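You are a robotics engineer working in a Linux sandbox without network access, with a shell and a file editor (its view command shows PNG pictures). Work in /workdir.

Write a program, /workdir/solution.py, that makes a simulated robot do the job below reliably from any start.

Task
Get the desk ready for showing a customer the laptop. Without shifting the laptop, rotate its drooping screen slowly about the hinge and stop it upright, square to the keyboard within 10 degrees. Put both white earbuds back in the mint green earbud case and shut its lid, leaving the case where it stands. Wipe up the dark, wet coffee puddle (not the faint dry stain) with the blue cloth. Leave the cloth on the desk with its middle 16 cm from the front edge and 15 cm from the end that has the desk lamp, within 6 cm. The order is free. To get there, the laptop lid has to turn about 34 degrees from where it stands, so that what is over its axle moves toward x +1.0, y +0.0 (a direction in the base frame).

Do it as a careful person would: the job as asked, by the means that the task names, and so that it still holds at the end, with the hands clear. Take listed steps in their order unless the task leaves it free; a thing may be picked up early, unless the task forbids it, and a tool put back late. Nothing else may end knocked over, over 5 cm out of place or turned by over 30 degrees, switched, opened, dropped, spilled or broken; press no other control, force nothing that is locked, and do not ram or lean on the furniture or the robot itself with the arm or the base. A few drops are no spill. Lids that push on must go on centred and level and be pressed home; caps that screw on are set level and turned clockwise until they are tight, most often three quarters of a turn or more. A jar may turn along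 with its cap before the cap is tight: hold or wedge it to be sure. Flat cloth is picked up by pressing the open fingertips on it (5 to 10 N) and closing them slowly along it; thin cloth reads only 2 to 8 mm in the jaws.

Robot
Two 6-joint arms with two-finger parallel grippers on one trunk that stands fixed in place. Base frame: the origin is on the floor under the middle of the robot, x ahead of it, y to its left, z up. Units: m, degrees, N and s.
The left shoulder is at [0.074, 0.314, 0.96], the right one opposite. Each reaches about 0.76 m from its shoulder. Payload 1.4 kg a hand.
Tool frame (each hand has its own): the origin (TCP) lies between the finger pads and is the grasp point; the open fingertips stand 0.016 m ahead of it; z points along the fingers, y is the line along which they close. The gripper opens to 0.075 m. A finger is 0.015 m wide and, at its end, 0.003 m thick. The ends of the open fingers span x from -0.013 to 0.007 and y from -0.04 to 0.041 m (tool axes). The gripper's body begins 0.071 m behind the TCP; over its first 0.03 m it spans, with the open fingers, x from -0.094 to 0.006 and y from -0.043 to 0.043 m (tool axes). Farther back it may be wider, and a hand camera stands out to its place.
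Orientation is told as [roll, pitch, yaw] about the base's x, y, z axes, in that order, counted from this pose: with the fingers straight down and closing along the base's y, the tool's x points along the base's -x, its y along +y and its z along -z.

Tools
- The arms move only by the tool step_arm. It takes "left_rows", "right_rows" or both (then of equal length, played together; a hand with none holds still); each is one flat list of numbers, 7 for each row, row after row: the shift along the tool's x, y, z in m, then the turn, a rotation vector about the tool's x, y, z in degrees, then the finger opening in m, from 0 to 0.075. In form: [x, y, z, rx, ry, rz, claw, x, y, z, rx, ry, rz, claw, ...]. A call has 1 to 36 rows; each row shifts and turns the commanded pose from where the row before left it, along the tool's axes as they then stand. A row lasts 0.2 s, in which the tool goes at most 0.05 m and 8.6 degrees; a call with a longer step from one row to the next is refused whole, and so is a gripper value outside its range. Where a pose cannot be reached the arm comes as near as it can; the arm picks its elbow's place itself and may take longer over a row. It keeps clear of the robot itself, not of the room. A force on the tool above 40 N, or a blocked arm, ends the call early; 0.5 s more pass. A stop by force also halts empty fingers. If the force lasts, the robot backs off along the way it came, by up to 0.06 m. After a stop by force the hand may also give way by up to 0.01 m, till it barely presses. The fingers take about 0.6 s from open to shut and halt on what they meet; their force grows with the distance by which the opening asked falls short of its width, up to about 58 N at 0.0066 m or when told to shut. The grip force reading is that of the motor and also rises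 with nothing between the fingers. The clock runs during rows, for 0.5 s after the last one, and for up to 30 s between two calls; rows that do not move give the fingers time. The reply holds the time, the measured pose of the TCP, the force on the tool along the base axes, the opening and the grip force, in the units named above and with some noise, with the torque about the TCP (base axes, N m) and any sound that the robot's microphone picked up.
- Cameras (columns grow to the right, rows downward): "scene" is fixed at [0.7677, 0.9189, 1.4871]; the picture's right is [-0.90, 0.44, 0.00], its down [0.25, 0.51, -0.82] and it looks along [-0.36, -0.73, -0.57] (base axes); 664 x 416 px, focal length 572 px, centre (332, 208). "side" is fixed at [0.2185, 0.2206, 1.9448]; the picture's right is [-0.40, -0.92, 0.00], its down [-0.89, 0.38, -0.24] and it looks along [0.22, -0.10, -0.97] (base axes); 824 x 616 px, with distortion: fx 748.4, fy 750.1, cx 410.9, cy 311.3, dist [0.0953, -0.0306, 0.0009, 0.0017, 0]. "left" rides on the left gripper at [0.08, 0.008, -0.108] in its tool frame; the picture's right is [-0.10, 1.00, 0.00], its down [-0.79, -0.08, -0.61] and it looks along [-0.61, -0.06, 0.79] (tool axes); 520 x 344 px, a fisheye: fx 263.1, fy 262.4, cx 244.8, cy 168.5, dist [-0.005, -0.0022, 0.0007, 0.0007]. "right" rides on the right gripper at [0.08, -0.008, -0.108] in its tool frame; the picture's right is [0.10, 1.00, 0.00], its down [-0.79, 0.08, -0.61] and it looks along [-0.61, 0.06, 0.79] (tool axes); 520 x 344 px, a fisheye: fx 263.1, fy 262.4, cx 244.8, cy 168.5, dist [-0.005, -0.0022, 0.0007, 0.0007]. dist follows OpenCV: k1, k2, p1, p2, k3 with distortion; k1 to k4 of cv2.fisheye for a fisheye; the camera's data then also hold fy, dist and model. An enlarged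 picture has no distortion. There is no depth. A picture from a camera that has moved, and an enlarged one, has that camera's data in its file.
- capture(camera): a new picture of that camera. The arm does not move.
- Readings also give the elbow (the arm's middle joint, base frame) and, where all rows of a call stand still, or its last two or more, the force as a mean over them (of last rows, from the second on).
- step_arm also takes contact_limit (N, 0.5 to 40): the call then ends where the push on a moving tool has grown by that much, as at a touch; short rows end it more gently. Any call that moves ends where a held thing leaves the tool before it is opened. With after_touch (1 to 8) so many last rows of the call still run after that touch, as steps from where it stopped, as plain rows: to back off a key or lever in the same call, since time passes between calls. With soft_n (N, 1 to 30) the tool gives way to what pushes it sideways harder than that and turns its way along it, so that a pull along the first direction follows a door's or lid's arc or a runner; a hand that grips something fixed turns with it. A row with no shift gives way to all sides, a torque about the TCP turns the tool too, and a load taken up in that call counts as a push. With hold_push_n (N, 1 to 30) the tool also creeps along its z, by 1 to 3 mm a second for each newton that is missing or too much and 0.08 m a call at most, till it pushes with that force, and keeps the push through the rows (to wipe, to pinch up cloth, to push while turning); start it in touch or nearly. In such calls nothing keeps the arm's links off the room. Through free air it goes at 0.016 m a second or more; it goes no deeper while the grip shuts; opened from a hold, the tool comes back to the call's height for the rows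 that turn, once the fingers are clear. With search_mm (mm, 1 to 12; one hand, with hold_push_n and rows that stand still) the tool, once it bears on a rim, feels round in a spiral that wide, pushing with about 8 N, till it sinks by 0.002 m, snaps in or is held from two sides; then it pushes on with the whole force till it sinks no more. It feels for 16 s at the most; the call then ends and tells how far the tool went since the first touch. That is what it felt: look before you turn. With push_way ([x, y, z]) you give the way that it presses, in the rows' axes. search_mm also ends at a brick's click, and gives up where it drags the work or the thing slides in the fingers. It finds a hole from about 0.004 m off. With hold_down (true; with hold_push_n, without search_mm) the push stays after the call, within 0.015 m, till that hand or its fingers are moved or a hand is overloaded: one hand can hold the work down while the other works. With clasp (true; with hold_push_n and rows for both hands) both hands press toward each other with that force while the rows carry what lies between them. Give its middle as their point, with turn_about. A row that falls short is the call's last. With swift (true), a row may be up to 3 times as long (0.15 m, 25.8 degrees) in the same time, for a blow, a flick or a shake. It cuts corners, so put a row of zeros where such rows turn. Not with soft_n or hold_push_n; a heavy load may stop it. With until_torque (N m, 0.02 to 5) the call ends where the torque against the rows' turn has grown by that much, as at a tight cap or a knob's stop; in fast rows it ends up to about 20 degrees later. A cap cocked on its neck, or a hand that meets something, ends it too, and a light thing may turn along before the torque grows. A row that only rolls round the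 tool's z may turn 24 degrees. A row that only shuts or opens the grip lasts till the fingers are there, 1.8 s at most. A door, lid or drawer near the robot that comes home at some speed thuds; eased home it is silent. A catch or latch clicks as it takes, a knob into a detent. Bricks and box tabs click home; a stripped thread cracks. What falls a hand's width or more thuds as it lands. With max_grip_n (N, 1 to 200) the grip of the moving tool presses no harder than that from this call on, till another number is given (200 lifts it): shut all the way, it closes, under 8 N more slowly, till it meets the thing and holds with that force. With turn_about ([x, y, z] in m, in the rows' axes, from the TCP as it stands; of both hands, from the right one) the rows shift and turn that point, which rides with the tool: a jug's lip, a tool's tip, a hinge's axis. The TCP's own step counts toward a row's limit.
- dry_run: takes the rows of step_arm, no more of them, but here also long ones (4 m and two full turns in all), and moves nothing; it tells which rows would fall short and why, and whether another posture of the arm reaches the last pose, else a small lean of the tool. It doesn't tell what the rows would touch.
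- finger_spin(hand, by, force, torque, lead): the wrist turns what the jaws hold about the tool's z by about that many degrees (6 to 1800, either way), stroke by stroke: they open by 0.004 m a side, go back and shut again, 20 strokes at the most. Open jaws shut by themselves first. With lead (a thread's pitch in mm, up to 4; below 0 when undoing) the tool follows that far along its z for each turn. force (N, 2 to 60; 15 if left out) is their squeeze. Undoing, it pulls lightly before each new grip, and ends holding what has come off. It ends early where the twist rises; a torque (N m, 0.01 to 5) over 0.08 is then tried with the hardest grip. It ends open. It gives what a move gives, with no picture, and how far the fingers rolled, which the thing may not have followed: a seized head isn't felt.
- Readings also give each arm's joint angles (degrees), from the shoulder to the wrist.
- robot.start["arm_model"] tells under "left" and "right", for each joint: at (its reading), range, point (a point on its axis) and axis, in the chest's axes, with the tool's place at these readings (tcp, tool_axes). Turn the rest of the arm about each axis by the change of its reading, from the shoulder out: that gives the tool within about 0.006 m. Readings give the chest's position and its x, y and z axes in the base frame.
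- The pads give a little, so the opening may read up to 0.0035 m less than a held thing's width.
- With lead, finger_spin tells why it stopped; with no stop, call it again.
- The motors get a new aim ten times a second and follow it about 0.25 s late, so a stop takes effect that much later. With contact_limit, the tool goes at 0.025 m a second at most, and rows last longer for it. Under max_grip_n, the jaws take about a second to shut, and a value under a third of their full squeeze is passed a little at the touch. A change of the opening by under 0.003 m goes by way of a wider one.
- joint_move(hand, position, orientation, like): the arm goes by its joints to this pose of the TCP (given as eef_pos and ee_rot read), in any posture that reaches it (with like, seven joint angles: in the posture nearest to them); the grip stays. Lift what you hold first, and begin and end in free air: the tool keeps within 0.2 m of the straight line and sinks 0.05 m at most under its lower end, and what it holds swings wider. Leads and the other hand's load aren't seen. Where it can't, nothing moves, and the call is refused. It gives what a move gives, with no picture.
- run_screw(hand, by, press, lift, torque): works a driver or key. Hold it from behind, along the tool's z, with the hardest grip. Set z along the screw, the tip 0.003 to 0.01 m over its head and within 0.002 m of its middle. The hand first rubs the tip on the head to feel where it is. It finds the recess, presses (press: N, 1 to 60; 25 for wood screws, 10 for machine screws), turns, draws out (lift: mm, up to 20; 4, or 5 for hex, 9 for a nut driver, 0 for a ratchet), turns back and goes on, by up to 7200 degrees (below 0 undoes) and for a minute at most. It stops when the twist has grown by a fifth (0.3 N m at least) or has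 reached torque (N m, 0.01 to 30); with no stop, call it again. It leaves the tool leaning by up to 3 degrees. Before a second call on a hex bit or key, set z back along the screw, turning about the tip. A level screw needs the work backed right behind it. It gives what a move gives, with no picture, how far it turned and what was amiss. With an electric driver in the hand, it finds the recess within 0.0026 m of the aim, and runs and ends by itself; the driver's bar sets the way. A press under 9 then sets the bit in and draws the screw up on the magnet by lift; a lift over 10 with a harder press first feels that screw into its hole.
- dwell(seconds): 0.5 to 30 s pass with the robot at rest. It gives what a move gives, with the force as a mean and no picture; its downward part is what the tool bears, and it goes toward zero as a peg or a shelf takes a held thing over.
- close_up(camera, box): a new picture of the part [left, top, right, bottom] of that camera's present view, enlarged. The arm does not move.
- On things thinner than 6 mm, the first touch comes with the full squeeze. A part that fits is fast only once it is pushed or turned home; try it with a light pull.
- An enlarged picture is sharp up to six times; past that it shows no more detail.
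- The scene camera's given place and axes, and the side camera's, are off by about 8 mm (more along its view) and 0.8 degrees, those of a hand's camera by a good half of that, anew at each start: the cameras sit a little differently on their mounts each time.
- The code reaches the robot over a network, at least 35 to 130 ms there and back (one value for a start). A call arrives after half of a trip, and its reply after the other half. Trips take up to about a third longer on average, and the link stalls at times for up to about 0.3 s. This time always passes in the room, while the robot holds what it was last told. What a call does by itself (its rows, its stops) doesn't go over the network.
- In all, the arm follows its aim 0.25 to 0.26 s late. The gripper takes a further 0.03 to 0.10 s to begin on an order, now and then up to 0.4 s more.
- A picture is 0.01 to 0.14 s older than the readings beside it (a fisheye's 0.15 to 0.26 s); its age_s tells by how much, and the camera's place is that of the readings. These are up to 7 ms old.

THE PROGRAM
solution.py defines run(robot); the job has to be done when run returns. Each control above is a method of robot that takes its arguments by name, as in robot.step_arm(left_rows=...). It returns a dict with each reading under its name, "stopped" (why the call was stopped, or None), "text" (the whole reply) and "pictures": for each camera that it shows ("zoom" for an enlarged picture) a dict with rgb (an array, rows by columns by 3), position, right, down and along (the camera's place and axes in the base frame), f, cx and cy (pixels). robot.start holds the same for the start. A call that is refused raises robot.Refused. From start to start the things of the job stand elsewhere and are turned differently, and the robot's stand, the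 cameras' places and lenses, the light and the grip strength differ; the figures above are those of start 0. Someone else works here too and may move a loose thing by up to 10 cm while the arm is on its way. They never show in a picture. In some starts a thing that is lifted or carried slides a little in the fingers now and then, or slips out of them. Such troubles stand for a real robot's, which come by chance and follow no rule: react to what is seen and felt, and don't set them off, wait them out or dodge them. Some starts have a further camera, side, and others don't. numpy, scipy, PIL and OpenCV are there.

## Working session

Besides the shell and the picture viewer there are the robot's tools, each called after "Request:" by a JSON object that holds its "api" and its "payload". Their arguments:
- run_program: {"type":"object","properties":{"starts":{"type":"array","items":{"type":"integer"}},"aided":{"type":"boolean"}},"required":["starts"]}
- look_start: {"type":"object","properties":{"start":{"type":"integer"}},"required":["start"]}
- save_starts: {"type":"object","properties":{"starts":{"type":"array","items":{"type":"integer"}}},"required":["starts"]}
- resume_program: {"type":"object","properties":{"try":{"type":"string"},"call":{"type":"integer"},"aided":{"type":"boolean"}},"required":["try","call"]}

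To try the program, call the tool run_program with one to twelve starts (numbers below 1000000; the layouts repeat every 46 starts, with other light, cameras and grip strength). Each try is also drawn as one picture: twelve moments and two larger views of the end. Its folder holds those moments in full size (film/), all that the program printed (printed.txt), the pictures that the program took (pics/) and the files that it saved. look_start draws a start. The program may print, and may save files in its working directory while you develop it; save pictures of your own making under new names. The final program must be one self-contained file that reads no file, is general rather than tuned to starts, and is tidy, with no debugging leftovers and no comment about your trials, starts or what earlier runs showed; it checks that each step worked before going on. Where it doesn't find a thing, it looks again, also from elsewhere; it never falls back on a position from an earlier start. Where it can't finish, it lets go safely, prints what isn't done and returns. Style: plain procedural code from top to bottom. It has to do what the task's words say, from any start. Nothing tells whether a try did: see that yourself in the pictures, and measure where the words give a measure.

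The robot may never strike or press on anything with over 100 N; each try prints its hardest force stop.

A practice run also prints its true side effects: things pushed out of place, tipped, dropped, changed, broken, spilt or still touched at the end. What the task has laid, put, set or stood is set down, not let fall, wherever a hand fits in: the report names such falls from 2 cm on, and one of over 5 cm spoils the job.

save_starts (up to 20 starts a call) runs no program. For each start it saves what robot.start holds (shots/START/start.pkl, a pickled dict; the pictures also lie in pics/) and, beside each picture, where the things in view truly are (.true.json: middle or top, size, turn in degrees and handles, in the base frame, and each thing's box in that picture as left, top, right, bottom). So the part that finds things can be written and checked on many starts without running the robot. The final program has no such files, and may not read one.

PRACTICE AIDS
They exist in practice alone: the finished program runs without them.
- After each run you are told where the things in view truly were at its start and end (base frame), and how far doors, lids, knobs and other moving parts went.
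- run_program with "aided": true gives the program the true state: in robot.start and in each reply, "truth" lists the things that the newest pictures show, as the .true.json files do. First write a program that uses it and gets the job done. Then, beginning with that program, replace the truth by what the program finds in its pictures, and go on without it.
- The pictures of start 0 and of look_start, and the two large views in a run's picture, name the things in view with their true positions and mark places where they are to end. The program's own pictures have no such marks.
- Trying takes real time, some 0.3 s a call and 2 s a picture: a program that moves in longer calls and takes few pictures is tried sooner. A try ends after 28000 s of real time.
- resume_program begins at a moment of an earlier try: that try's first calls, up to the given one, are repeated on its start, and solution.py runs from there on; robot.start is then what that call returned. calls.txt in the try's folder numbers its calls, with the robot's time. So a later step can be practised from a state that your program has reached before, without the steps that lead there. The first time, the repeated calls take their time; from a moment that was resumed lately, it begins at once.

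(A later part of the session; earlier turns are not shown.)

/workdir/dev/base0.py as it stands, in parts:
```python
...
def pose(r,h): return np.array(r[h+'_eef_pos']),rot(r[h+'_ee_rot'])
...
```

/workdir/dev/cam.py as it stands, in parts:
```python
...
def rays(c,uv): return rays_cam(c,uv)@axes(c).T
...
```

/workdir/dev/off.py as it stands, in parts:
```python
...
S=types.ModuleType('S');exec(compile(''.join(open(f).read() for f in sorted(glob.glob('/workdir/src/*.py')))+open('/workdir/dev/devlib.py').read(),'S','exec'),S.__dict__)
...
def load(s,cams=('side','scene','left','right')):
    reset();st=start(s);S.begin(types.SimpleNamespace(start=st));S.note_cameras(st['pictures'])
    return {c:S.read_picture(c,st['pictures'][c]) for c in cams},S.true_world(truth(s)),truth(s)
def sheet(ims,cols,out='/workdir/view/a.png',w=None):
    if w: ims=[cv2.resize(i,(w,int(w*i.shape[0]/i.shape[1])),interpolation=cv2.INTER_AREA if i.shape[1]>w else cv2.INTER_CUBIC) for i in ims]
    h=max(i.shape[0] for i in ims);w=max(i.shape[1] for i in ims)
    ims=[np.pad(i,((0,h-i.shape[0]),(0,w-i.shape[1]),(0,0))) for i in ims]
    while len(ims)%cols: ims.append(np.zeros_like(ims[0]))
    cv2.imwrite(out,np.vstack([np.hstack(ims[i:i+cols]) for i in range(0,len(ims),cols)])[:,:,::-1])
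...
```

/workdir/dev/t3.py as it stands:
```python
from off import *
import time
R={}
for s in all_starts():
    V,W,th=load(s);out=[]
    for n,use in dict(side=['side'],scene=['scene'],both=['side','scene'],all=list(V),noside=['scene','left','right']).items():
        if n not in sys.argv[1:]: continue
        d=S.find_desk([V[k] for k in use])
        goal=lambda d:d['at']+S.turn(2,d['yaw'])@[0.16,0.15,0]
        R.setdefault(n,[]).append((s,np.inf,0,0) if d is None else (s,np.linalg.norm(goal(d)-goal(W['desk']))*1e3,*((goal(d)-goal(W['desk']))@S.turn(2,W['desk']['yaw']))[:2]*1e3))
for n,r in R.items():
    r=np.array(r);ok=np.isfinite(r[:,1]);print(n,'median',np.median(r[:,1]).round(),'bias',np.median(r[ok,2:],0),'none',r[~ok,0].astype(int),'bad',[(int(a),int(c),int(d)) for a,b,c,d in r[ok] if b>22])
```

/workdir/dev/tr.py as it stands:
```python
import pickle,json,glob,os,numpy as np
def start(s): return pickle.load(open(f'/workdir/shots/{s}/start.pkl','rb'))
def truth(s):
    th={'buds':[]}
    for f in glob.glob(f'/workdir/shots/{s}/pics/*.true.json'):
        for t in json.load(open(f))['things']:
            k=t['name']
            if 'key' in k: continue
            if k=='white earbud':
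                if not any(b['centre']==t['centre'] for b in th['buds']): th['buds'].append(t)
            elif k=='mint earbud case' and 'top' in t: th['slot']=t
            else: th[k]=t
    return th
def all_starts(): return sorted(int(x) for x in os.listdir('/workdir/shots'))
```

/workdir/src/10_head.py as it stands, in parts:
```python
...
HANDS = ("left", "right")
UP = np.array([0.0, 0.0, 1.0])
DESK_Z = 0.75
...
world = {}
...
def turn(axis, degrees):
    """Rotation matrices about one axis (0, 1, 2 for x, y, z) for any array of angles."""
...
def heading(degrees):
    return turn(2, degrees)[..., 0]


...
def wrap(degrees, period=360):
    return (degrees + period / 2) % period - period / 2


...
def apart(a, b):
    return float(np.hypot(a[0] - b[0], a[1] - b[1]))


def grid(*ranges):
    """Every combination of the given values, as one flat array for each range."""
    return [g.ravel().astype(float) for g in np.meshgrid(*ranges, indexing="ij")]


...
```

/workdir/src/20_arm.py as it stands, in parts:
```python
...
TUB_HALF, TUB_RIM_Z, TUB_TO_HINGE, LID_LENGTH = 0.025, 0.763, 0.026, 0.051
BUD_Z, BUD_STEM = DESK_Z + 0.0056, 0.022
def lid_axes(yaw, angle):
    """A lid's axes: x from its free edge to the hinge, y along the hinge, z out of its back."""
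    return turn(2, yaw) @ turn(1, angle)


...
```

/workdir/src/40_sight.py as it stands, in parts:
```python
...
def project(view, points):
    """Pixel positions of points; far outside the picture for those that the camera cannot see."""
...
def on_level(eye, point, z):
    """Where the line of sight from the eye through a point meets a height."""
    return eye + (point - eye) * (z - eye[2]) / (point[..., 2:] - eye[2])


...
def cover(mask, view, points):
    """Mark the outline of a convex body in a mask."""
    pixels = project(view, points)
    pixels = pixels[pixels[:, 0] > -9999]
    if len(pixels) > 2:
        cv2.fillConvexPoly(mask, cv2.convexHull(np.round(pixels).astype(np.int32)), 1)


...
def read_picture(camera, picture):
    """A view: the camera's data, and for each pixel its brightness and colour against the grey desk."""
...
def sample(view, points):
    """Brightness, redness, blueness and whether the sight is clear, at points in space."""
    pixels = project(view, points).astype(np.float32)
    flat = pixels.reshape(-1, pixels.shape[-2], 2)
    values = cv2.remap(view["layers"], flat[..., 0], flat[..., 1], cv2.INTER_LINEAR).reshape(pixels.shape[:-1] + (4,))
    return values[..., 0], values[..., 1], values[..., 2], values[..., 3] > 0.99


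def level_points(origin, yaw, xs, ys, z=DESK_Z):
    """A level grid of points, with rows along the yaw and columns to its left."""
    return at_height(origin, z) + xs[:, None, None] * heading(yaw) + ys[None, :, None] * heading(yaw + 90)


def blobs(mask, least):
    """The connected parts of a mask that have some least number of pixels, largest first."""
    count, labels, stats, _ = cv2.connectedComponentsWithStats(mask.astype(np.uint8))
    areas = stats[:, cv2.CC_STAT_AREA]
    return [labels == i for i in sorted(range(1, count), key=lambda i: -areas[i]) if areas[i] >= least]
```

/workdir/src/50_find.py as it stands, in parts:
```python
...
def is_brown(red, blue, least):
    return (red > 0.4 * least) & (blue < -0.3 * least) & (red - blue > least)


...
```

```bash
cd /workdir
cat >> src/50_find.py <<'E'


def desk_points(step, z=DESK_Z):
    """A grid over the part of the desk on which the job's things can lie."""
    return level_points(world["desk"]["at"], world["desk"]["yaw"], np.arange(0.002, 0.6, step), np.arange(0.002, 1.0, step), z)


def whole(blob, clear, margin=3):
    """Whether a blob lies in clear sight all round."""
    return clear[ndimage.binary_dilation(blob, iterations=margin)].all()


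def is_cloth(level, red, blue):
    return (red < -0.115) & (blue > 0.025) & (blue < -0.9 * red) & (blue < 0.25) & (level > 0.45)


def is_mint(level, red, blue):
    return (red < -0.11) & (blue < 0.015) & (blue > 0.62 * red) & (level > 0.1)


def is_coffee(level, red, blue):
    return is_brown(red, blue, 0.5) & (level < 0.62)


def find_cloth(view):
    """The points of the desk that the cloth covers."""
    points = desk_points(0.003, DESK_Z + 0.008)
    *colour, clear = sample(view, points)
    mask = ndimage.binary_closing(ndimage.binary_opening(is_cloth(*colour) & clear, iterations=2), iterations=3)
    for blob in blobs(mask, 500)[:1]:
        if whole(blob, clear):
            return points[ndimage.binary_fill_holes(blob)]
    return None


def find_puddle(view):
    """The points of the desk that the puddle covers, its glints included."""
    points = desk_points(0.002)[8:]
    *colour, clear = sample(view, points)
    coffee = ndimage.binary_opening(is_coffee(*colour) & clear)
    for blob in blobs(ndimage.binary_closing(coffee, iterations=3), 400)[:1]:
        hull = np.zeros(blob.shape, np.uint8)
        cv2.fillConvexPoly(hull, cv2.convexHull(np.argwhere(blob)[:, ::-1].astype(np.int32)), 1)
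        if whole(hull, clear):
            return points[(hull > 0) & ndimage.binary_fill_holes(ndimage.binary_closing(blob | (colour[0] > 1.3), iterations=2))]
    return None


def rounded_squares(rings):
    """Points of a body that is given by its half width at some heights."""
    circle = heading(np.arange(5, 360, 10))
    square = np.sign(circle) * np.abs(circle) ** 0.5
    return np.vstack([square * half + z * UP for z, half in rings])


TUB_SHAPE = rounded_squares([(-0.013, 0.019), (-0.010, 0.0235), (-0.005, 0.025), (0.0, 0.024)])
LID_SHAPE = rounded_squares([(-0.001, 0.025), (0.006, 0.025), (0.011, 0.0225), (0.0135, 0.017)]) - [TUB_TO_HINGE, 0, 0]


def case_misfit(pose, view, outline):
    """How far, in mm, the pixels of an outline lie from that of the case at a pose (x, y, z, yaw, lid angle)."""
    middle, yaw = pose[:3], pose[3]
    normals = heading(np.arange(0, 360, 6))[:, :2].T
    bodies = (middle + TUB_SHAPE @ turn(2, yaw).T, middle + TUB_TO_HINGE * heading(yaw) + LID_SHAPE @ lid_axes(yaw, pose[4]).T)
    outside = [(outline @ normals - (project(view, body) @ normals).max(0)).max(1) for body in bodies]
    return np.minimum(*outside) * 1000 * np.linalg.norm(middle - view["position"]) / view["f"]


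def find_case(view, near=None, angles=(110,)):
    """The case's pose from its outline; with a place to look near, its height is measured too."""
    level, red, blue, clear = np.moveaxis(cv2.GaussianBlur(view["layers"], (0, 0), 0.6), -1, 0)
    points = desk_points(0.002, TUB_RIM_Z)
    *colour, seen = sample(view, points)
    mint = is_mint(*colour) & seen & (np.linalg.norm(points - near["at"], axis=-1) < 0.16 if near else colour[0] > 0.9)
    for blob in blobs(ndimage.binary_opening(ndimage.binary_closing(mint, iterations=3), iterations=2), 200)[:1]:
        middle = points[blob].mean(0)
        millimetre = view["f"] / np.linalg.norm(middle - view["position"]) / 1000
        region = np.zeros(level.shape, np.uint8)
        cover(region, view, np.vstack([points[blob] + d for d in 0.012 * heading(np.arange(0, 360, 45))]))
        mask = cv2.morphologyEx(region * is_mint(level, red, blue), cv2.MORPH_CLOSE, np.ones((int(2 * millimetre + 1) | 1,) * 2))
        outline = np.vstack([c[:, 0] for c in cv2.findContours(mask, cv2.RETR_EXTERNAL, cv2.CHAIN_APPROX_NONE)[0]
                             if cv2.contourArea(c) > 80 * millimetre ** 2] + [np.zeros((0, 2), int)])
        inside = cv2.erode(view["clear"], np.ones((int(3 * millimetre + 2) | 1,) * 2), borderValue=0)
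        share = inside[outline[:, 1], outline[:, 0]].mean() if len(outline) else 0
        if share < 0.5:
            continue
        outline = outline[inside[outline[:, 1], outline[:, 0]] > 0]
        outline = outline[::len(outline) // 120 + 1]
        fits = []
        for yaw, angle in itertools.product(range(0, 360, 45), angles):
            lid_middle = TUB_TO_HINGE * heading(yaw) + lid_axes(yaw, angle) @ LID_SHAPE.mean(0)
            guess = np.array([*(middle - 0.4 * (on_level(view["position"], middle + lid_middle, TUB_RIM_Z) - middle)), yaw, angle])
            hold = np.array([0, 0, 300 if view["camera"] in HANDS else 3000, 0, 0.1])
            fits.append(least_squares(lambda pose: np.append(case_misfit(pose, view, outline), hold * (pose - guess)), guess,
                                      x_scale=[1e-3, 1e-3, 1e-3, 2, 2], diff_step=1e-4, loss="soft_l1", f_scale=0.6, max_nfev=25))
        best = min(fits, key=lambda fit: fit.cost)
        misfit = np.abs(best.fun[:-5]).mean()
        if misfit < 1.6:
            return dict(at=best.x[:3], yaw=best.x[3], angle=best.x[4], misfit=misfit, share=share)
    return None


def bud_contrast(view, centres, yaws):
    """For each place of the head and way of the stem: how much brighter an earbud would be than its surroundings."""
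    sight = centres.mean(0) - view["position"]
    sight /= np.linalg.norm(sight)
    across = np.cross(sight, heading(yaws))
    across = (across / np.linalg.norm(across, axis=1, keepdims=True))[:, None]
    along, stem = np.cross(across, sight), heading(yaws)[:, None]
    angles = np.radians(np.arange(0, 360, 15))[:, None]
    circle = np.cos(angles) * along + np.sin(angles) * across
    length = np.linspace(0.009, 0.019, 6)[:, None] * stem - 0.001 * UP
    parts = [0.0035 * circle[:, ::4], 0.002 * circle[:, 2::4], length, length + 0.006 * across, length - 0.006 * across,
             0.0088 * circle[:, 4:10], 0.0088 * circle[:, 9:15], 0.0088 * circle[:, 15:21],
             (BUD_STEM * stem + 0.006 * circle[:, [-4, -2, -1, 1, 2, 4]])]
    level, red, blue, clear = sample(view, centres[:, None, None] + np.concatenate(parts, 1))
    level = np.log(level + 0.03).reshape(len(centres), len(yaws), -1, 6).mean(-1)
    ground = np.sort(level[..., 3:], -1)
    contrast = 0.6 * level[..., :2].mean(-1) + 0.4 * level[..., 2] - 0.5 * (ground[..., -1] + ground.mean(-1))
    contrast = np.minimum(contrast, 2.5 * (level[..., 2] - ground[..., -2]))
    tint = np.sort(np.abs(red) + np.abs(blue), -1)[..., -10]
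    return contrast - 2 * np.maximum(tint - 0.13, 0) - (~clear).mean(-1) * 2


def find_buds(view, near=None, reach=0.15, z=BUD_Z):
    """The earbuds that lie on the desk, the plainest first."""
    span = np.arange(-reach, reach, 0.0015)
    points = desk_points(0.0015, z) if near is None else level_points(near, 0, span, span, z)
    level, red, blue, clear = sample(view, points)
    light = np.log(level + 0.03)
    spot = cv2.GaussianBlur(light, (0, 0), 2) - cv2.medianBlur(np.uint8(np.clip(light * 50 + 180, 0, 255)), 25) / 50 + 3.6
    spot *= clear & (cv2.GaussianBlur(np.abs(red) + np.abs(blue), (0, 0), 2) < 0.16)
    peaks = (spot == ndimage.maximum_filter(spot, 7)) & (spot > 0.3)
    buds = []
    for head in points[peaks][np.argsort(-spot[peaks])][:60]:
        yaw = 0
        for size, yaws in ((0.0015, np.arange(0, 360, 15)), (0.0004, np.arange(-12, 13, 3))):
            centres = head + np.stack(grid(np.arange(-3, 4) * size, np.arange(-3, 4) * size, [0]), -1)
            contrast = bud_contrast(view, centres, yaw + yaws)
            i, j = np.unravel_index(contrast.argmax(), contrast.shape)
            head, yaw = centres[i], yaw + yaws[j]
            if contrast.max() < 0.2:
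                break
        buds.append(dict(at=head, yaw=yaw, contrast=contrast.max()))
    buds.sort(key=lambda bud: -bud["contrast"])
    return [bud for i, bud in enumerate(buds) if bud["contrast"] > 0.3
            and all(apart(bud["at"], other["at"]) > 0.011 for other in buds[:i])]
E
cat > dev/t4.py <<'E'
from off import *
import time
cam=sys.argv[1];T=np.zeros(4)
for s in all_starts():
    V,W,th=load(s);S.world['desk']=W['desk'];v=V[cam];o=W['desk']['at'];Rd=S.turn(2,W['desk']['yaw']);f=lambda p:((p-o)@Rd)[:2]
    t=[time.time()];c=S.find_cloth(v);t+=[time.time()];p=S.find_puddle(v);t+=[time.time()];k=S.find_case(v);t+=[time.time()];b=S.find_buds(v);t+=[time.time()];T+=np.diff(t)
    out=['cloth -' if c is None else 'cl %3.0f %3.0f'%(np.linalg.norm(f(c.mean(0))-[0.38,0.335])*1e3,len(c)*0.09),
         'puddle -' if p is None else 'pu %3.0f %3.0f'%(np.linalg.norm(f(p.mean(0))-[0.105,0.53])*1e3,len(p)*0.04),
         'case -' if k is None else 'ca %3.0f %4.0f %4.0f %.1f'%(S.apart(k['at'],W['case']['at'])*1e3,S.wrap(k['yaw']-W['case']['yaw']),k['angle'],k['misfit'])]
    for x in b[:4]:
        t=min(W['buds'],key=lambda t:S.apart(t['at'],x['at']))
        out.append('[%.2f %2.0f %3.0f]'%(x['contrast'],S.apart(t['at'],x['at'])*1e3,S.wrap(t['yaw']-x['yaw'])) if S.apart(t['at'],x['at'])<0.03 else '(%.2f X %.2f %.2f)'%(x['contrast'],*f(x['at'])))
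    print(s,*out)
print(T/56)
E
cd dev; python3 t4.py scene > /tmp/scene.txt & python3 t4.py side; wait; cat /tmp/scene.txt
```

```text
0 cl  12 219 pu   8  49 ca  11   -2  115 1.5 (0.91 X 0.50 0.11) [0.86 10  -5] (0.82 X 0.51 0.12) [0.77 10   5]
1 cl  12 218 pu  11  51 ca  12   -2  111 1.0 (0.79 X 0.38 0.98) [0.77 11  -1] [0.64 10  -1] (0.63 X 0.50 0.71)
2 cl  16 216 pu   8  50 ca  14    1  113 1.1 [0.90 11   1] (0.86 X 0.51 0.11) (0.83 X 0.51 0.13) [0.81 14  -1]
3 cl   6 220 pu  14  51 ca   5    0  116 1.4 [0.88  5   0] (0.88 X 0.51 0.10) [0.87  4  -4] (0.78 X 0.37 0.99)
4 cl  11 222 pu  15  50 ca  11    1  113 1.4 [0.81 10   1] (0.76 X 0.52 0.08) [0.76 12  -4] (0.73 X 0.52 0.10)
5 cl  15 221 pu  10  50 case - (0.76 X 0.52 0.10) [0.68 15   1] (0.61 X 0.40 0.97) (0.60 X 0.36 0.70)
6 cl   8 221 pu  10  50 ca  10    1  114 1.3 [0.78  7   2] (0.77 X 0.51 0.09) (0.77 X 0.52 0.11) [0.74  8   0]
7 cloth - pu  30  52 ca  25   -2  113 1.2 [1.10 22   3] [1.06 23   4] (0.82 X 0.49 0.07) (0.80 X 0.49 0.09)
8 cl   5 222 pu   9  47 ca   8    0  113 1.1 (0.87 X 0.47 0.99) (0.86 X 0.52 0.09) (0.81 X 0.52 0.11) [0.74  8   1]
9 cl   2 220 pu   6  41 ca   2    1  120 1.3 (0.85 X 0.51 0.09) (0.81 X 0.51 0.11) [0.75  3  -5] [0.71  3   4]
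10 cl  22 223 pu  30  50 ca  19    0  116 1.3 (0.90 X 0.50 0.08) [0.81 22   3] [0.81 21  -2] (0.78 X 0.50 0.09)
11 cl  18 215 pu  18  47 ca  16   -1  113 0.9 (0.86 X 0.49 0.11) [0.77 15  -1] [0.71 13   2] (0.63 X 0.33 0.70)
12 cl  11 220 pu  18  49 ca   9   -1  114 1.2 (0.80 X 0.50 0.10) (0.75 X 0.51 0.11) [0.73  9  -1] (0.69 X 0.39 0.99)
13 cl   6 219 pu   9  49 ca   4   -1  111 0.9 (1.20 X 0.51 0.12) [0.87  2  -2] [0.76  3   3] (0.72 X 0.40 0.99)
14 cl  14 222 pu   4  49 case - (0.87 X 0.52 0.11) [0.81 14   1] (0.77 X 0.39 0.98) [0.71 14  -1]
15 cl  17 220 puddle - ca  18    1  113 1.2 (0.86 X 0.53 0.12) (0.77 X 0.53 0.09) (0.63 X 0.48 0.70) (0.59 X 0.39 1.00)
16 cl   6 222 pu  15  51 case - (0.86 X 0.51 0.10) (0.80 X 0.51 0.12) [0.78  6  -1] (0.68 X 0.33 0.69)
17 cl  14 218 pu   6  49 ca  12   -1  117 1.4 (0.99 X 0.40 0.98) [0.87 12  -3] (0.83 X 0.60 0.34) [0.82 14  -3]
18 cl   4 220 pu   8  50 ca   6   -1  110 0.9 (0.85 X 0.51 0.10) (0.82 X 0.38 0.97) [0.80  4  -1] [0.78  3   4]
19 cl  11 220 pu   1  51 ca  12    1  113 1.3 (0.86 X 0.52 0.11) (0.79 X 0.52 0.13) [0.74 12  -7] (0.69 X 0.35 0.70)
20 cl  10 227 pu  12  48 case - (0.85 X 0.53 0.09) (0.82 X 0.53 0.11) [0.74 12   2] [0.72 13  -4]
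21 cl  11 216 pu  20  51 ca   9    0  112 1.2 [0.89 10   2] (0.85 X 0.50 0.10) (0.85 X 0.50 0.12) [0.84 10   3]
22 cl   8 223 pu  12  50 ca   8   -2  112 1.3 [0.88 10  -4] (0.87 X 0.53 0.11) (0.86 X 0.52 0.09) (0.77 X 0.34 0.12)
23 cl  10 219 pu   5  50 ca  10   -1  111 1.2 [0.83  9  -3] (0.80 X 0.52 0.11) (0.77 X 0.52 0.12) [0.75  8   1]
24 cl  17 210 pu  19  51 ca  11    0  114 1.0 (0.87 X 0.50 0.10) (0.86 X 0.49 0.09) [0.85 12  -1] (0.81 X 0.50 0.12)
25 cl   2 220 pu   7  47 ca   3   -1  117 1.4 [0.79  3  -3] [0.75  3   0] (0.72 X 0.51 0.09) (0.69 X 0.51 0.11)
26 cl   8 214 pu  12  51 ca   5    0  111 0.8 (0.91 X 0.51 0.12) [0.88  7  -2] (0.88 X 0.51 0.10) (0.80 X 0.39 0.99)
27 cl   2 218 pu   6  50 case - (0.85 X 0.51 0.10) (0.82 X 0.51 0.11) [0.82  4  -2] (0.73 X 0.32 0.13)
28 cl   9 221 pu  10  50 ca   7   -2  111 0.8 (0.82 X 0.51 0.09) [0.80  9   2] (0.78 X 0.51 0.11) [0.75  8   3]
29 cl   8 218 pu  10  49 ca   4    2  116 1.5 [0.93  5  -1] [0.79  6  -1] (0.71 X 0.51 0.11) (0.68 X 0.51 0.13)
30 cl   9 210 pu   7  50 case - (0.83 X 0.51 0.11) [0.77  6   5] (0.77 X 0.38 0.99) (0.77 X 0.51 0.12)
31 cl  10 221 pu   5  50 case - (0.81 X 0.39 0.98) [0.76 11  -6] [0.70 13   0] (0.63 X 0.51 0.71)
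32 cl  16 214 pu  16  48 case - (0.79 X 0.50 0.11) [0.77 10  -2] (0.75 X 0.50 0.12) [0.72 11  -2]
33 cl   6 217 pu  10  51 ca   8   -1  116 1.3 [0.85  5   0] [0.83  6   4] (0.81 X 0.50 0.10) (0.80 X 0.50 0.12)
34 cl  15 220 pu  20  42 ca  14   -1  113 1.4 (0.89 X 0.50 0.08) [0.83 13   4] (0.81 X 0.50 0.10) [0.78 14  -1]
35 cl   8 223 pu   2  51 ca  10   -1  116 1.1 (0.96 X 0.52 0.10) (0.89 X 0.52 0.12) [0.79  9  -4] [0.78 10  -3]
36 cl  16 220 pu  14  50 ca  15    0  116 1.6 [1.00 15  -5] (0.95 X 0.50 0.12) [0.87 14  -3] (0.85 X 0.51 0.13)
37 cl  19 219 pu   9  50 case - (0.77 X 0.52 0.12) [0.69 18  -5] (0.63 X 0.33 0.09) [0.62 18  -3]
38 cl  13 217 pu   4  48 ca  14   -1  112 1.2 (0.84 X 0.51 0.11) (0.81 X 0.51 0.13) (0.73 X 0.34 0.70) [0.70 10  -1]
39 cl   3 219 pu  12  51 case - [0.73  3   4] [0.73  3   3] (0.71 X 0.52 0.24) (0.71 X 0.38 0.96)
40 cl   3 227 pu   8  50 ca   5    0  119 1.5 [0.82  4   2] [0.79  4  -3] (0.74 X 0.38 0.97) (0.64 X 0.51 0.70)
41 cl   7 225 pu  12  46 ca   3    2  117 1.5 (0.84 X 0.50 0.09) (0.84 X 0.50 0.11) [0.78  7   5] (0.77 X 0.34 0.70)
42 cloth - pu  11  49 case - [0.95  2   6] (0.87 X 0.50 0.09) (0.85 X 0.34 0.69) (0.84 X 0.50 0.11)
43 cl   4 222 pu  12  50 ca   5   -0  114 1.3 (0.85 X 0.50 0.09) (0.80 X 0.51 0.11) [0.70  3  -1] [0.69  3  -3]
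44 cloth - pu  15  52 case - [0.78  9   3] (0.74 X 0.40 0.99) [0.71 10  -6] (0.66 X 0.41 0.99)
45 cl   9 218 pu   6  50 case - [0.74  9   0] [0.73  9  -1] (0.70 X 0.39 0.97) (0.63 X 0.39 1.00)
46 cl   9 218 pu  19  51 ca  10   -1  113 1.1 (0.93 X 0.50 0.10) (0.91 X 0.37 0.97) (0.91 X 0.50 0.12) [0.83  9  -2]
47 cl  16 220 pu  22  49 ca  13   -0  115 1.2 (0.77 X 0.50 0.09) [0.77 13   2] (0.72 X 0.50 0.10) (0.63 X 0.38 0.95)
99 cloth - pu  22  51 ca  14    0  112 1.2 (1.06 X 0.50 0.36) (0.95 X 0.39 0.97) (0.92 X 0.39 0.95) (0.90 X 0.51 0.08)
145 cl   3 221 puddle - ca   3    1  111 1.2 (0.72 X 0.34 0.70) (0.64 X 0.37 0.96) (0.60 X 0.46 0.70) (0.60 X 0.50 0.70)
1000 cl  15 215 pu  10  45 ca  17   -0  110 1.3 (0.90 X 0.50 0.11) (0.88 X 0.51 0.13) [0.80 12   1] [0.75 13  -1]
5003 cl  11 219 pu  13  41 ca  10   -0  121 1.5 (0.82 X 0.50 0.09) (0.80 X 0.51 0.11) [0.79 10  -7] [0.78 10  -3]
77777 cl   7 222 pu  18  51 case - [0.83  9   6] [0.82  8  -2] (0.82 X 0.50 0.09) (0.80 X 0.34 0.69)
123456 cl   1 221 pu  12  52 ca   3    0  113 1.2 (0.98 X 0.51 0.10) (0.96 X 0.51 0.11) [0.80  2  -1] (0.74 X 0.38 0.97)
654321 cl   7 224 pu  16  51 ca  10    1  117 1.3 [0.84  8  -6] [0.78  9   0] (0.73 X 0.38 0.99) (0.64 X 0.37 0.97)
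999999 cl   8 217 pu  18  51 case - (0.80 X 0.50 0.09) [0.75  7   4] (0.74 X 0.50 0.11) [0.69  8   2]
[0.0154 0.0359 0.3318 0.4855]
0 cl  10 209 puddle - ca   9    3  114 1.4 (1.05 X 0.50 0.08) (0.94 X 0.35 0.19) (0.93 X 0.52 0.18) (0.91 X 0.50 0.09)
1 cl  23 215 pu  23  36 ca  23   -1  113 1.3 (1.03 X 0.53 0.05) (1.02 X 0.55 0.16) (0.96 X 0.54 0.06) (0.83 X 0.36 0.68)
2 cloth - pu   0  52 ca  12    2  113 1.3 [0.82 11  -8] [0.71 10   5] (0.70 X 0.33 0.07) (0.67 X 0.35 0.71)
3 cloth - pu  11  51 ca  15   -2  113 1.4 (0.93 X 0.35 0.70) [0.90 12  14] (0.86 X 0.35 0.72) [0.85 11   6]
4 cloth - pu  15  33 case - [0.81  7  -5] [0.78  4   5] (0.63 X 0.34 0.70) (0.61 X 0.46 0.70)
5 cloth - pu  23  46 ca  13   -2  121 1.5 [0.85 16  -7] (0.82 X 0.33 0.69) [0.78 13   1] (0.77 X 0.31 0.14)
6 cloth - pu  27  20 case - [0.87 18   2] (0.85 X 0.33 0.71) (0.78 X 0.50 0.49) (0.75 X 0.32 0.08)
7 cl   9 227 puddle - case - [1.24 17   6] [1.22 15   1] (1.06 X 0.51 0.13) (1.06 X 0.50 0.11)
8 cl   3 222 pu  20  53 ca   4    2  117 1.2 (0.86 X 0.53 0.20) [0.84  8  -2] (0.83 X 0.50 0.09) [0.82  9  -5]
9 cl  27 215 pu  28  47 ca  24    2  111 1.1 (0.85 X 0.35 0.15) [0.85 28  -2] [0.83 25  10] (0.79 X 0.41 1.00)
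10 cl  17 218 puddle - ca  21    0  115 1.6 (0.99 X 0.54 0.09) (0.95 X 0.54 0.08) [0.92 19   6] (0.87 X 0.54 0.11)
11 cl  11 221 pu  22  45 case - (0.93 X 0.49 0.11) [0.84 14  11] (0.83 X 0.50 0.12) (0.74 X 0.31 0.07)
12 cl  18 210 pu  30  52 ca  25   -0  114 1.6 (1.12 X 0.32 0.06) (1.05 X 0.51 0.08) (1.04 X 0.51 0.06) (0.90 X 0.33 0.11)
13 cl  30 222 pu  17  49 ca  30   -3  109 1.1 (0.83 X 0.50 0.21) (0.81 X 0.42 0.22) (0.80 X 0.51 0.21) [0.79 25  -5]
14 cl  11 231 pu  33  49 case - (0.83 X 0.30 0.12) (0.82 X 0.30 0.15) (0.81 X 0.32 0.12) [0.80 26  -7]
15 cloth - puddle - ca   9    1  113 1.5 [0.86  8   2] (0.71 X 0.35 0.69) (0.63 X 0.46 0.99) (0.61 X 0.33 0.06)
16 cl  13 218 pu  18  37 case - (0.85 X 0.51 0.09) (0.82 X 0.51 0.11) [0.77  2  11] (0.74 X 0.33 0.72)
17 cl  16 227 puddle - case - (0.82 X 0.54 0.07) [0.77 18   0] (0.73 X 0.54 0.08) (0.72 X 0.35 0.69)
18 cl   4 222 pu  24  45 ca   7    3  113 1.5 (0.94 X 0.37 0.18) (0.93 X 0.35 0.19) (0.89 X 0.50 0.07) (0.88 X 0.34 0.19)
19 cl   8 216 pu   2  48 case - [0.80  8   5] [0.72 11   3] (0.66 X 0.51 0.70) (0.65 X 0.47 0.70)
20 cl   9 219 pu  12  53 ca  10    1  114 1.3 (1.05 X 0.50 0.11) (0.97 X 0.49 0.10) [0.91  7  11] [0.89  6   8]
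21 cl  23 221 pu  30  37 ca  25   -4  114 1.3 (1.12 X 0.53 0.07) (0.97 X 0.55 0.19) (0.97 X 0.37 0.69) (0.95 X 0.35 0.12)
22 cl  11 224 pu   2  46 case - [0.81 11  -1] [0.74  8   4] (0.60 X 0.34 0.71) (0.56 X 0.51 0.71)
23 cloth - pu  26  52 case - (0.76 X 0.28 0.50) (0.75 X 0.19 0.46) (0.72 X 0.34 0.11) (0.68 X 0.35 0.15)
24 cl  16 229 pu  18  52 case - (0.85 X 0.51 0.07) (0.79 X 0.51 0.09) [0.79 15   8] [0.78 13  10]
25 cloth - pu   9  47 case - (0.79 X 0.52 0.12) (0.78 X 0.52 0.11) (0.74 X 0.35 0.15) (0.71 X 0.34 0.70)
26 cl  22 218 pu   9  52 case - (1.06 X 0.51 0.11) (1.02 X 0.51 0.13) [0.90 17   7] [0.87 19 -12]
27 cl  13 226 pu  27  48 case - (0.84 X 0.51 0.07) [0.83 20  -1] (0.82 X 0.51 0.08) (0.81 X 0.37 0.18)
28 cloth - pu  23  46 ca  14    0  114 1.6 (0.85 X 0.31 0.11) (0.83 X 0.35 0.68) (0.82 X 0.32 0.09) (0.81 X 0.39 0.99)
29 cl  18 217 pu  21  40 case - [0.96 23  -4] [0.85 23   5] (0.74 X 0.32 0.70) (0.68 X 0.52 0.26)
30 cloth - pu  18  50 case - [0.81 22  -1] (0.80 X 0.51 0.10) [0.76 20  -1] (0.75 X 0.50 0.18)
31 cl  20 220 pu  22  43 case - (0.88 X 0.48 0.10) (0.87 X 0.39 0.20) (0.86 X 0.49 0.11) (0.86 X 0.35 0.20)
32 cl  21 213 puddle - case - (0.86 X 0.52 0.16) (0.85 X 0.34 0.16) (0.84 X 0.50 0.05) (0.81 X 0.33 0.16)
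33 cl  11 230 pu  13  37 case - [0.87 12   6] [0.84 13   7] (0.65 X 0.50 0.23) (0.64 X 0.33 0.69)
34 cl   8 221 pu  20  43 case - (0.83 X 0.34 0.20) (0.83 X 0.41 0.19) (0.83 X 0.50 0.09) (0.79 X 0.39 0.19)
35 cl   6 199 pu  40  20 case - (1.12 X 0.51 0.07) (1.05 X 0.34 0.69) (1.04 X 0.51 0.08) (0.89 X 0.34 0.71)
36 cl  26 232 pu  47  55 case - (1.06 X 0.47 0.07) (1.06 X 0.32 0.68) (0.97 X 0.29 0.12) (0.95 X 0.23 0.48)
37 cloth - pu  25  54 case - [1.01 22  -2] (0.97 X 0.33 0.71) [0.94 25   3] (0.80 X 0.30 0.15)
38 cl  37 223 pu  47  43 case - (0.78 X 0.55 0.05) (0.72 X 0.55 0.07) (0.72 X 0.29 0.39) (0.72 X 0.36 0.67)
39 cl  30 218 pu  49  34 case - (0.94 X 0.47 0.08) (0.80 X 0.31 0.72) (0.77 X 0.31 0.70) (0.76 X 0.50 0.20)
40 cl  13 216 pu   7  46 ca  16   -4  113 1.5 [0.86 15  -1] (0.84 X 0.52 0.10) [0.83 15  -3] (0.76 X 0.35 0.70)
41 cloth - pu  40  49 case - (1.04 X 0.55 0.95) [0.81 28  -3] (0.81 X 0.06 0.32) (0.71 X 0.32 0.69)
42 cl  16 220 puddle - case - [1.01 24   0] [0.77 21 -14] (0.76 X 0.33 0.70) (0.73 X 0.30 0.08)
43 cl   4 222 pu  21  47 case - [0.84 11   3] (0.77 X 0.33 0.70) [0.74 11   2] (0.69 X 0.31 0.15)
44 cl  28 237 pu  38  54 case - [0.87 17 -162] (0.86 X 0.38 0.16) (0.86 X 0.51 0.04) (0.83 X 0.19 0.37)
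45 cl  19 235 pu  27  54 case - (0.81 X 0.51 0.07) (0.78 X 0.51 0.08) (0.78 X 0.49 0.16) (0.78 X 0.51 0.16)
46 cl  11 226 pu  20  52 ca  11   -3  114 1.2 (0.92 X 0.50 0.37) (0.87 X 0.50 0.08) [0.87 14   2] [0.82 12   4]
47 cl   9 225 pu  12  50 ca  11   -3  112 1.5 (0.85 X 0.49 0.10) [0.84 10  -7] [0.80  9   5] (0.73 X 0.31 0.07)
99 cloth - puddle - case - (0.76 X 0.33 0.71) (0.69 X 0.30 0.08) (0.58 X 0.46 0.71) (0.55 X 0.50 0.71)
145 cl  24 226 puddle - case - [1.08 19  -3] [1.05 19  -2] (0.83 X 0.26 0.48) (0.79 X 0.36 0.70)
1000 cloth - pu  20  49 case - (0.93 X 0.51 0.46) [0.92  8  -5] [0.84  9   8] (0.83 X 0.34 0.68)
5003 cloth - pu  35  49 ca  32    1  111 1.2 (0.97 X 0.37 0.68) (0.88 X 0.34 0.13) (0.85 X 0.34 0.07) [0.85 30  15]
77777 cl  24 225 pu  14  53 case - (0.95 X 0.45 0.18) (0.94 X 0.43 0.18) (0.92 X 0.32 0.61) (0.91 X 0.41 0.18)
123456 cl   9 220 pu  24  49 case - [0.85 13   5] [0.78 14  -9] (0.68 X 0.51 0.22) (0.67 X 0.31 0.07)
654321 cl  14 227 puddle - case - [0.81 16   0] (0.78 X 0.53 0.09) [0.77 13   0] (0.75 X 0.53 0.07)
999999 cl  11 210 pu  11  51 case - (1.13 X 0.53 0.07) (1.07 X 0.53 0.09) (0.96 X 0.55 0.18) (0.90 X 0.34 0.07)
[0.015  0.0332 0.3548 0.4996]
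```

```bash
cd /workdir && cat > dev/t5.py <<'E'
from off import *
import cam as C
from scipy.optimize import least_squares
def vload(f,camera):
    c=C.load(f);return c
files=[(8,'013_start8',n,a) for n,a in(('011',110.5),('013',110.4),('031',0))]+[(0,'013_start0',n,115.4) for n in('018','031')]+[(8,'011_start8',n,110.5) for n in('032','065')]
D=[]
for s,run,n,a in files:
    V,W,th=load(s,('scene',));S.world['desk']=W['desk'];c=C.load(f'/workdir/runs/{run}/pics/{n}_zoom.png');v=S.read_picture('scene',c);v['clear'][:]=1
    level,red,blue,_=np.moveaxis(cv2.GaussianBlur(v['layers'],(0,0),0.6),-1,0)
    m=cv2.morphologyEx(S.is_mint(level,red,blue).astype(np.uint8),cv2.MORPH_CLOSE,np.ones((5,5)))
    o=np.vstack([k[:,0] for k in cv2.findContours(m,cv2.RETR_EXTERNAL,cv2.CHAIN_APPROX_NONE)[0] if cv2.contourArea(k)>500]);o=o[(o>2).all(1)&(o<np.array(m.shape[::-1])-3).all(1)];o=o[::len(o)//150+1]
    ctr=S.on_level(v['position'],v['position']+S.rays(v,o.mean(0))[0],0.775)
    D.append((v,o,np.array([*ctr[:2],0.763,W['case']['yaw'],a]),m))
def shape(g):
    circle=S.heading(np.arange(5,360,10));sq=np.sign(circle)*np.abs(circle)**g[9]
    f=lambda rings:np.vstack([sq*h+z*S.UP for z,h in rings])
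    S.TUB_SHAPE=f([(-0.013,g[0]),(-0.010,g[1]),(-0.005,g[2]),(0,g[3])]);S.LID_SHAPE=f([(g[10],g[4]),(0.005,g[5]),(0.009,g[6]),(g[8],g[7])])-[S.TUB_TO_HINGE,0,0]
g0=np.array([0.019,0.0235,0.025,0.024,0.025,0.025,0.0225,0.017,0.0135,0.5,-0.001]);sc=np.array([1e-3]*9+[0.03,1e-3])
def res(x,free):
    shape(g0+x[:11]*sc*free);r=[x[:11]*0.5]
    for i,(v,o,p,m) in enumerate(D):
        d=x[11+5*i:16+5*i];r+=[S.case_misfit(p+d*[1e-3,1e-3,1e-3,1,1],v,o),d*[0,0,0.5,0,1]]
    return np.concatenate(r)
x=np.zeros(11+5*len(D))
for free,fs in((0,3),(0,0.5),(1,0.3)): r=least_squares(res,x,args=(free,),loss='soft_l1',f_scale=fs,diff_step=None,max_nfev=40);x=r.x;print(np.abs(r.fun).mean())
print(g0+x[:11]*sc,x[11:].reshape(-1,5).round(1));res(x,1);ims=[]
for i,(v,o,p,m) in enumerate(D):
    p=p+x[11+5*i:16+5*i]*[1e-3,1e-3,1e-3,1,1];im=outline(v['rgb'],m,(255,255,0))
    for b in(p[:3]+S.TUB_SHAPE@S.turn(2,p[3]).T,p[:3]+S.TUB_TO_HINGE*S.heading(p[3])+S.LID_SHAPE@S.lid_axes(p[3],p[4]).T):
        cv2.polylines(im,[cv2.convexHull(S.project(v,b).round().astype(np.int32))],True,(255,0,0))
    c=o.mean(0).astype(int);ims.append(im if im.shape[0]==im.shape[1] else im[:,max(c[0]-210,0):c[0]+210])
sheet(ims,4,w=460)
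E
cd dev; python3 t5.py
```

```text
3.182589737196617
3.1816019091036587
3.120648067184389
[ 0.019   0.0239  0.0248  0.0239  0.0247  0.0249  0.0224  0.017   0.0133  0.5121 -0.0002] [[ 29.   10.   14.8   2.3   7.3]
 [ 36.6  16.2  25.5   2.7  19.9]
 [ -4.3  -3.2   2.6   0.7   1.1]
 [ -2.9  52.8  32.5 -24.5  -6.7]
 [ 14.6  85.6  66.2  16.    0.5]
 [  0.   -0.6  12.5  -2.7  -0.9]
 [-27.3  79.5  76.9  18.1   7.8]]
```

View /workdir/view/a.png

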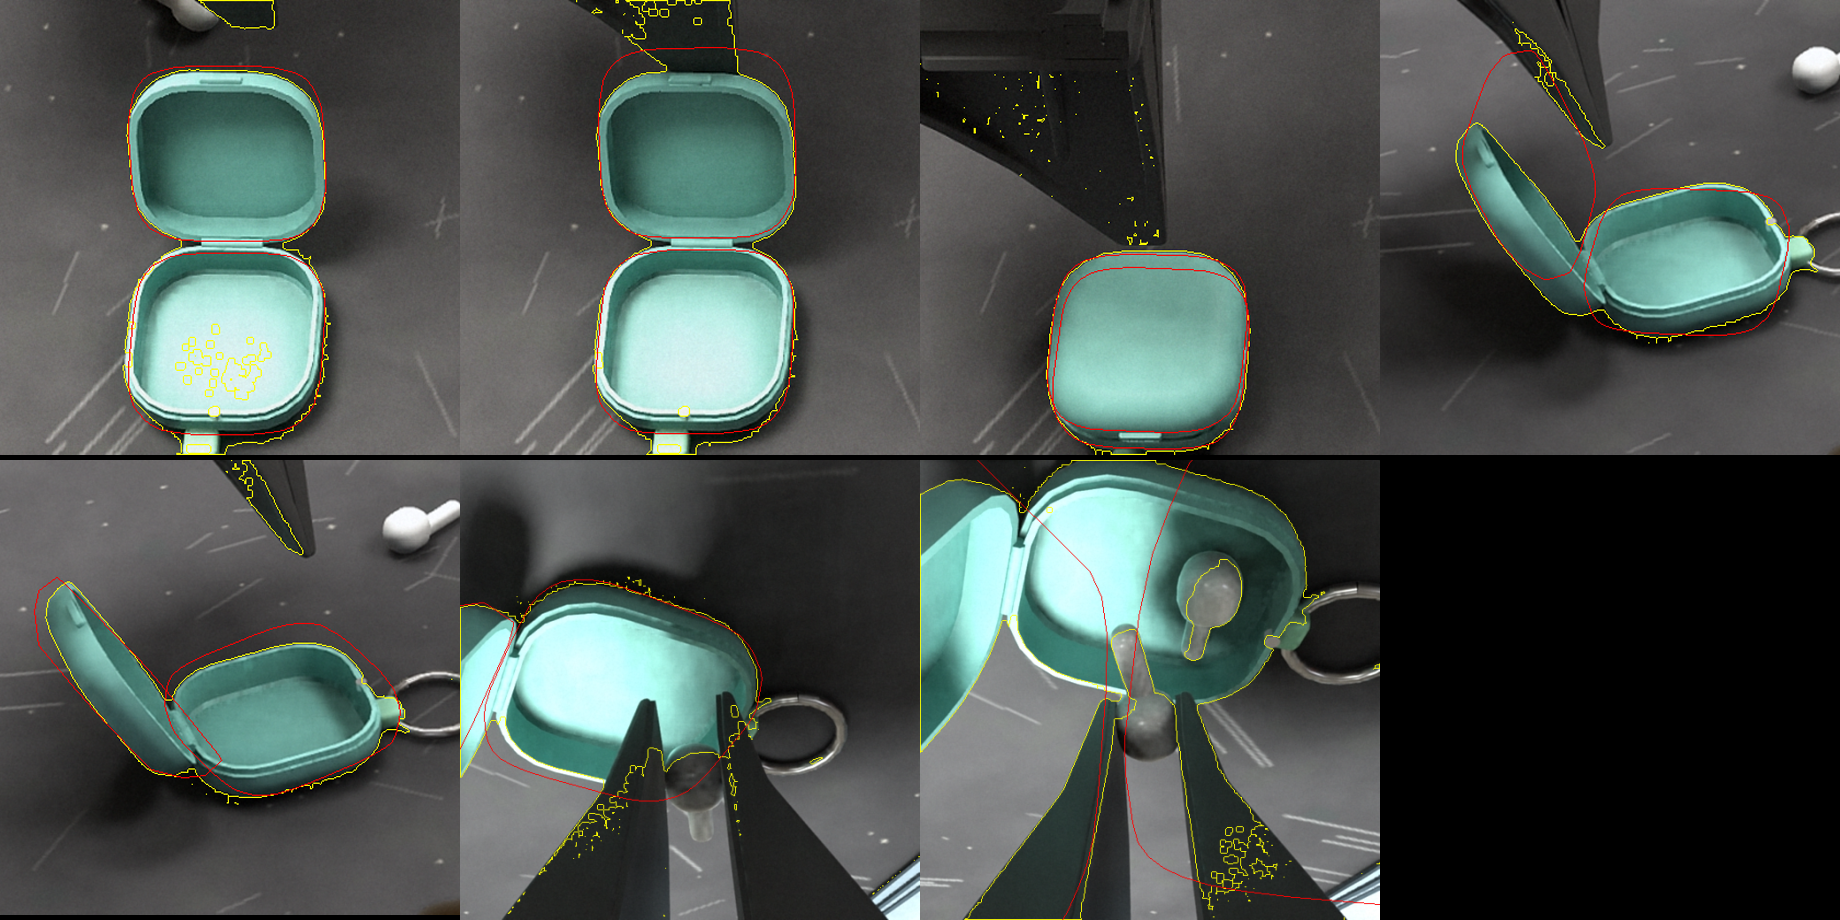

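```bash
cd /workdir && python3 - <<'E'
s=open('/workdir/src/50_find.py').read()
s=s.replace("return (red < -0.11) & (blue < 0.015) & (blue > 0.62 * red) & (level > 0.1)","return (red * level < -0.14) & (red < -0.09) & (blue < 0.015) & (blue > 0.62 * red)")
open('/workdir/src/50_find.py','w').write(s)
s=open('/workdir/dev/t5.py').read()
s=s.replace("+[(8,'011_start8',n,110.5) for n in('032','065')]","+[(8,'013_start8','018',88.3),(8,'013_start8','022',50.8),(0,'013_start0','013',115.4)]")
s=s.replace("if cv2.contourArea(k)>500","if cv2.contourArea(k)>3000")
open('/workdir/dev/t5.py','w').write(s)
E
cd dev; python3 t5.py
```

```text
0.7023351067422778
0.6844763549544609
0.4697553106206006
[0.019  0.0236 0.0252 0.0251 0.0254 0.0248 0.0237 0.0204 0.0111 0.6017 0.0008] [[ 16.3   5.1   0.4   1.3   1.4]
 [ 17.    5.    0.4   1.1   1.3]
 [ -4.4  -3.1   0.3   1.2   1.7]
 [-17.7  -6.   -0.1   4.6   1.7]
 [-17.4  -5.8   0.1   4.2   1.5]
 [ 17.    5.5  -0.    1.4   0.9]
 [  4.2   1.   -0.5   1.4  -0.1]
 [-17.8  -3.9   0.2   4.1   1.4]]
```

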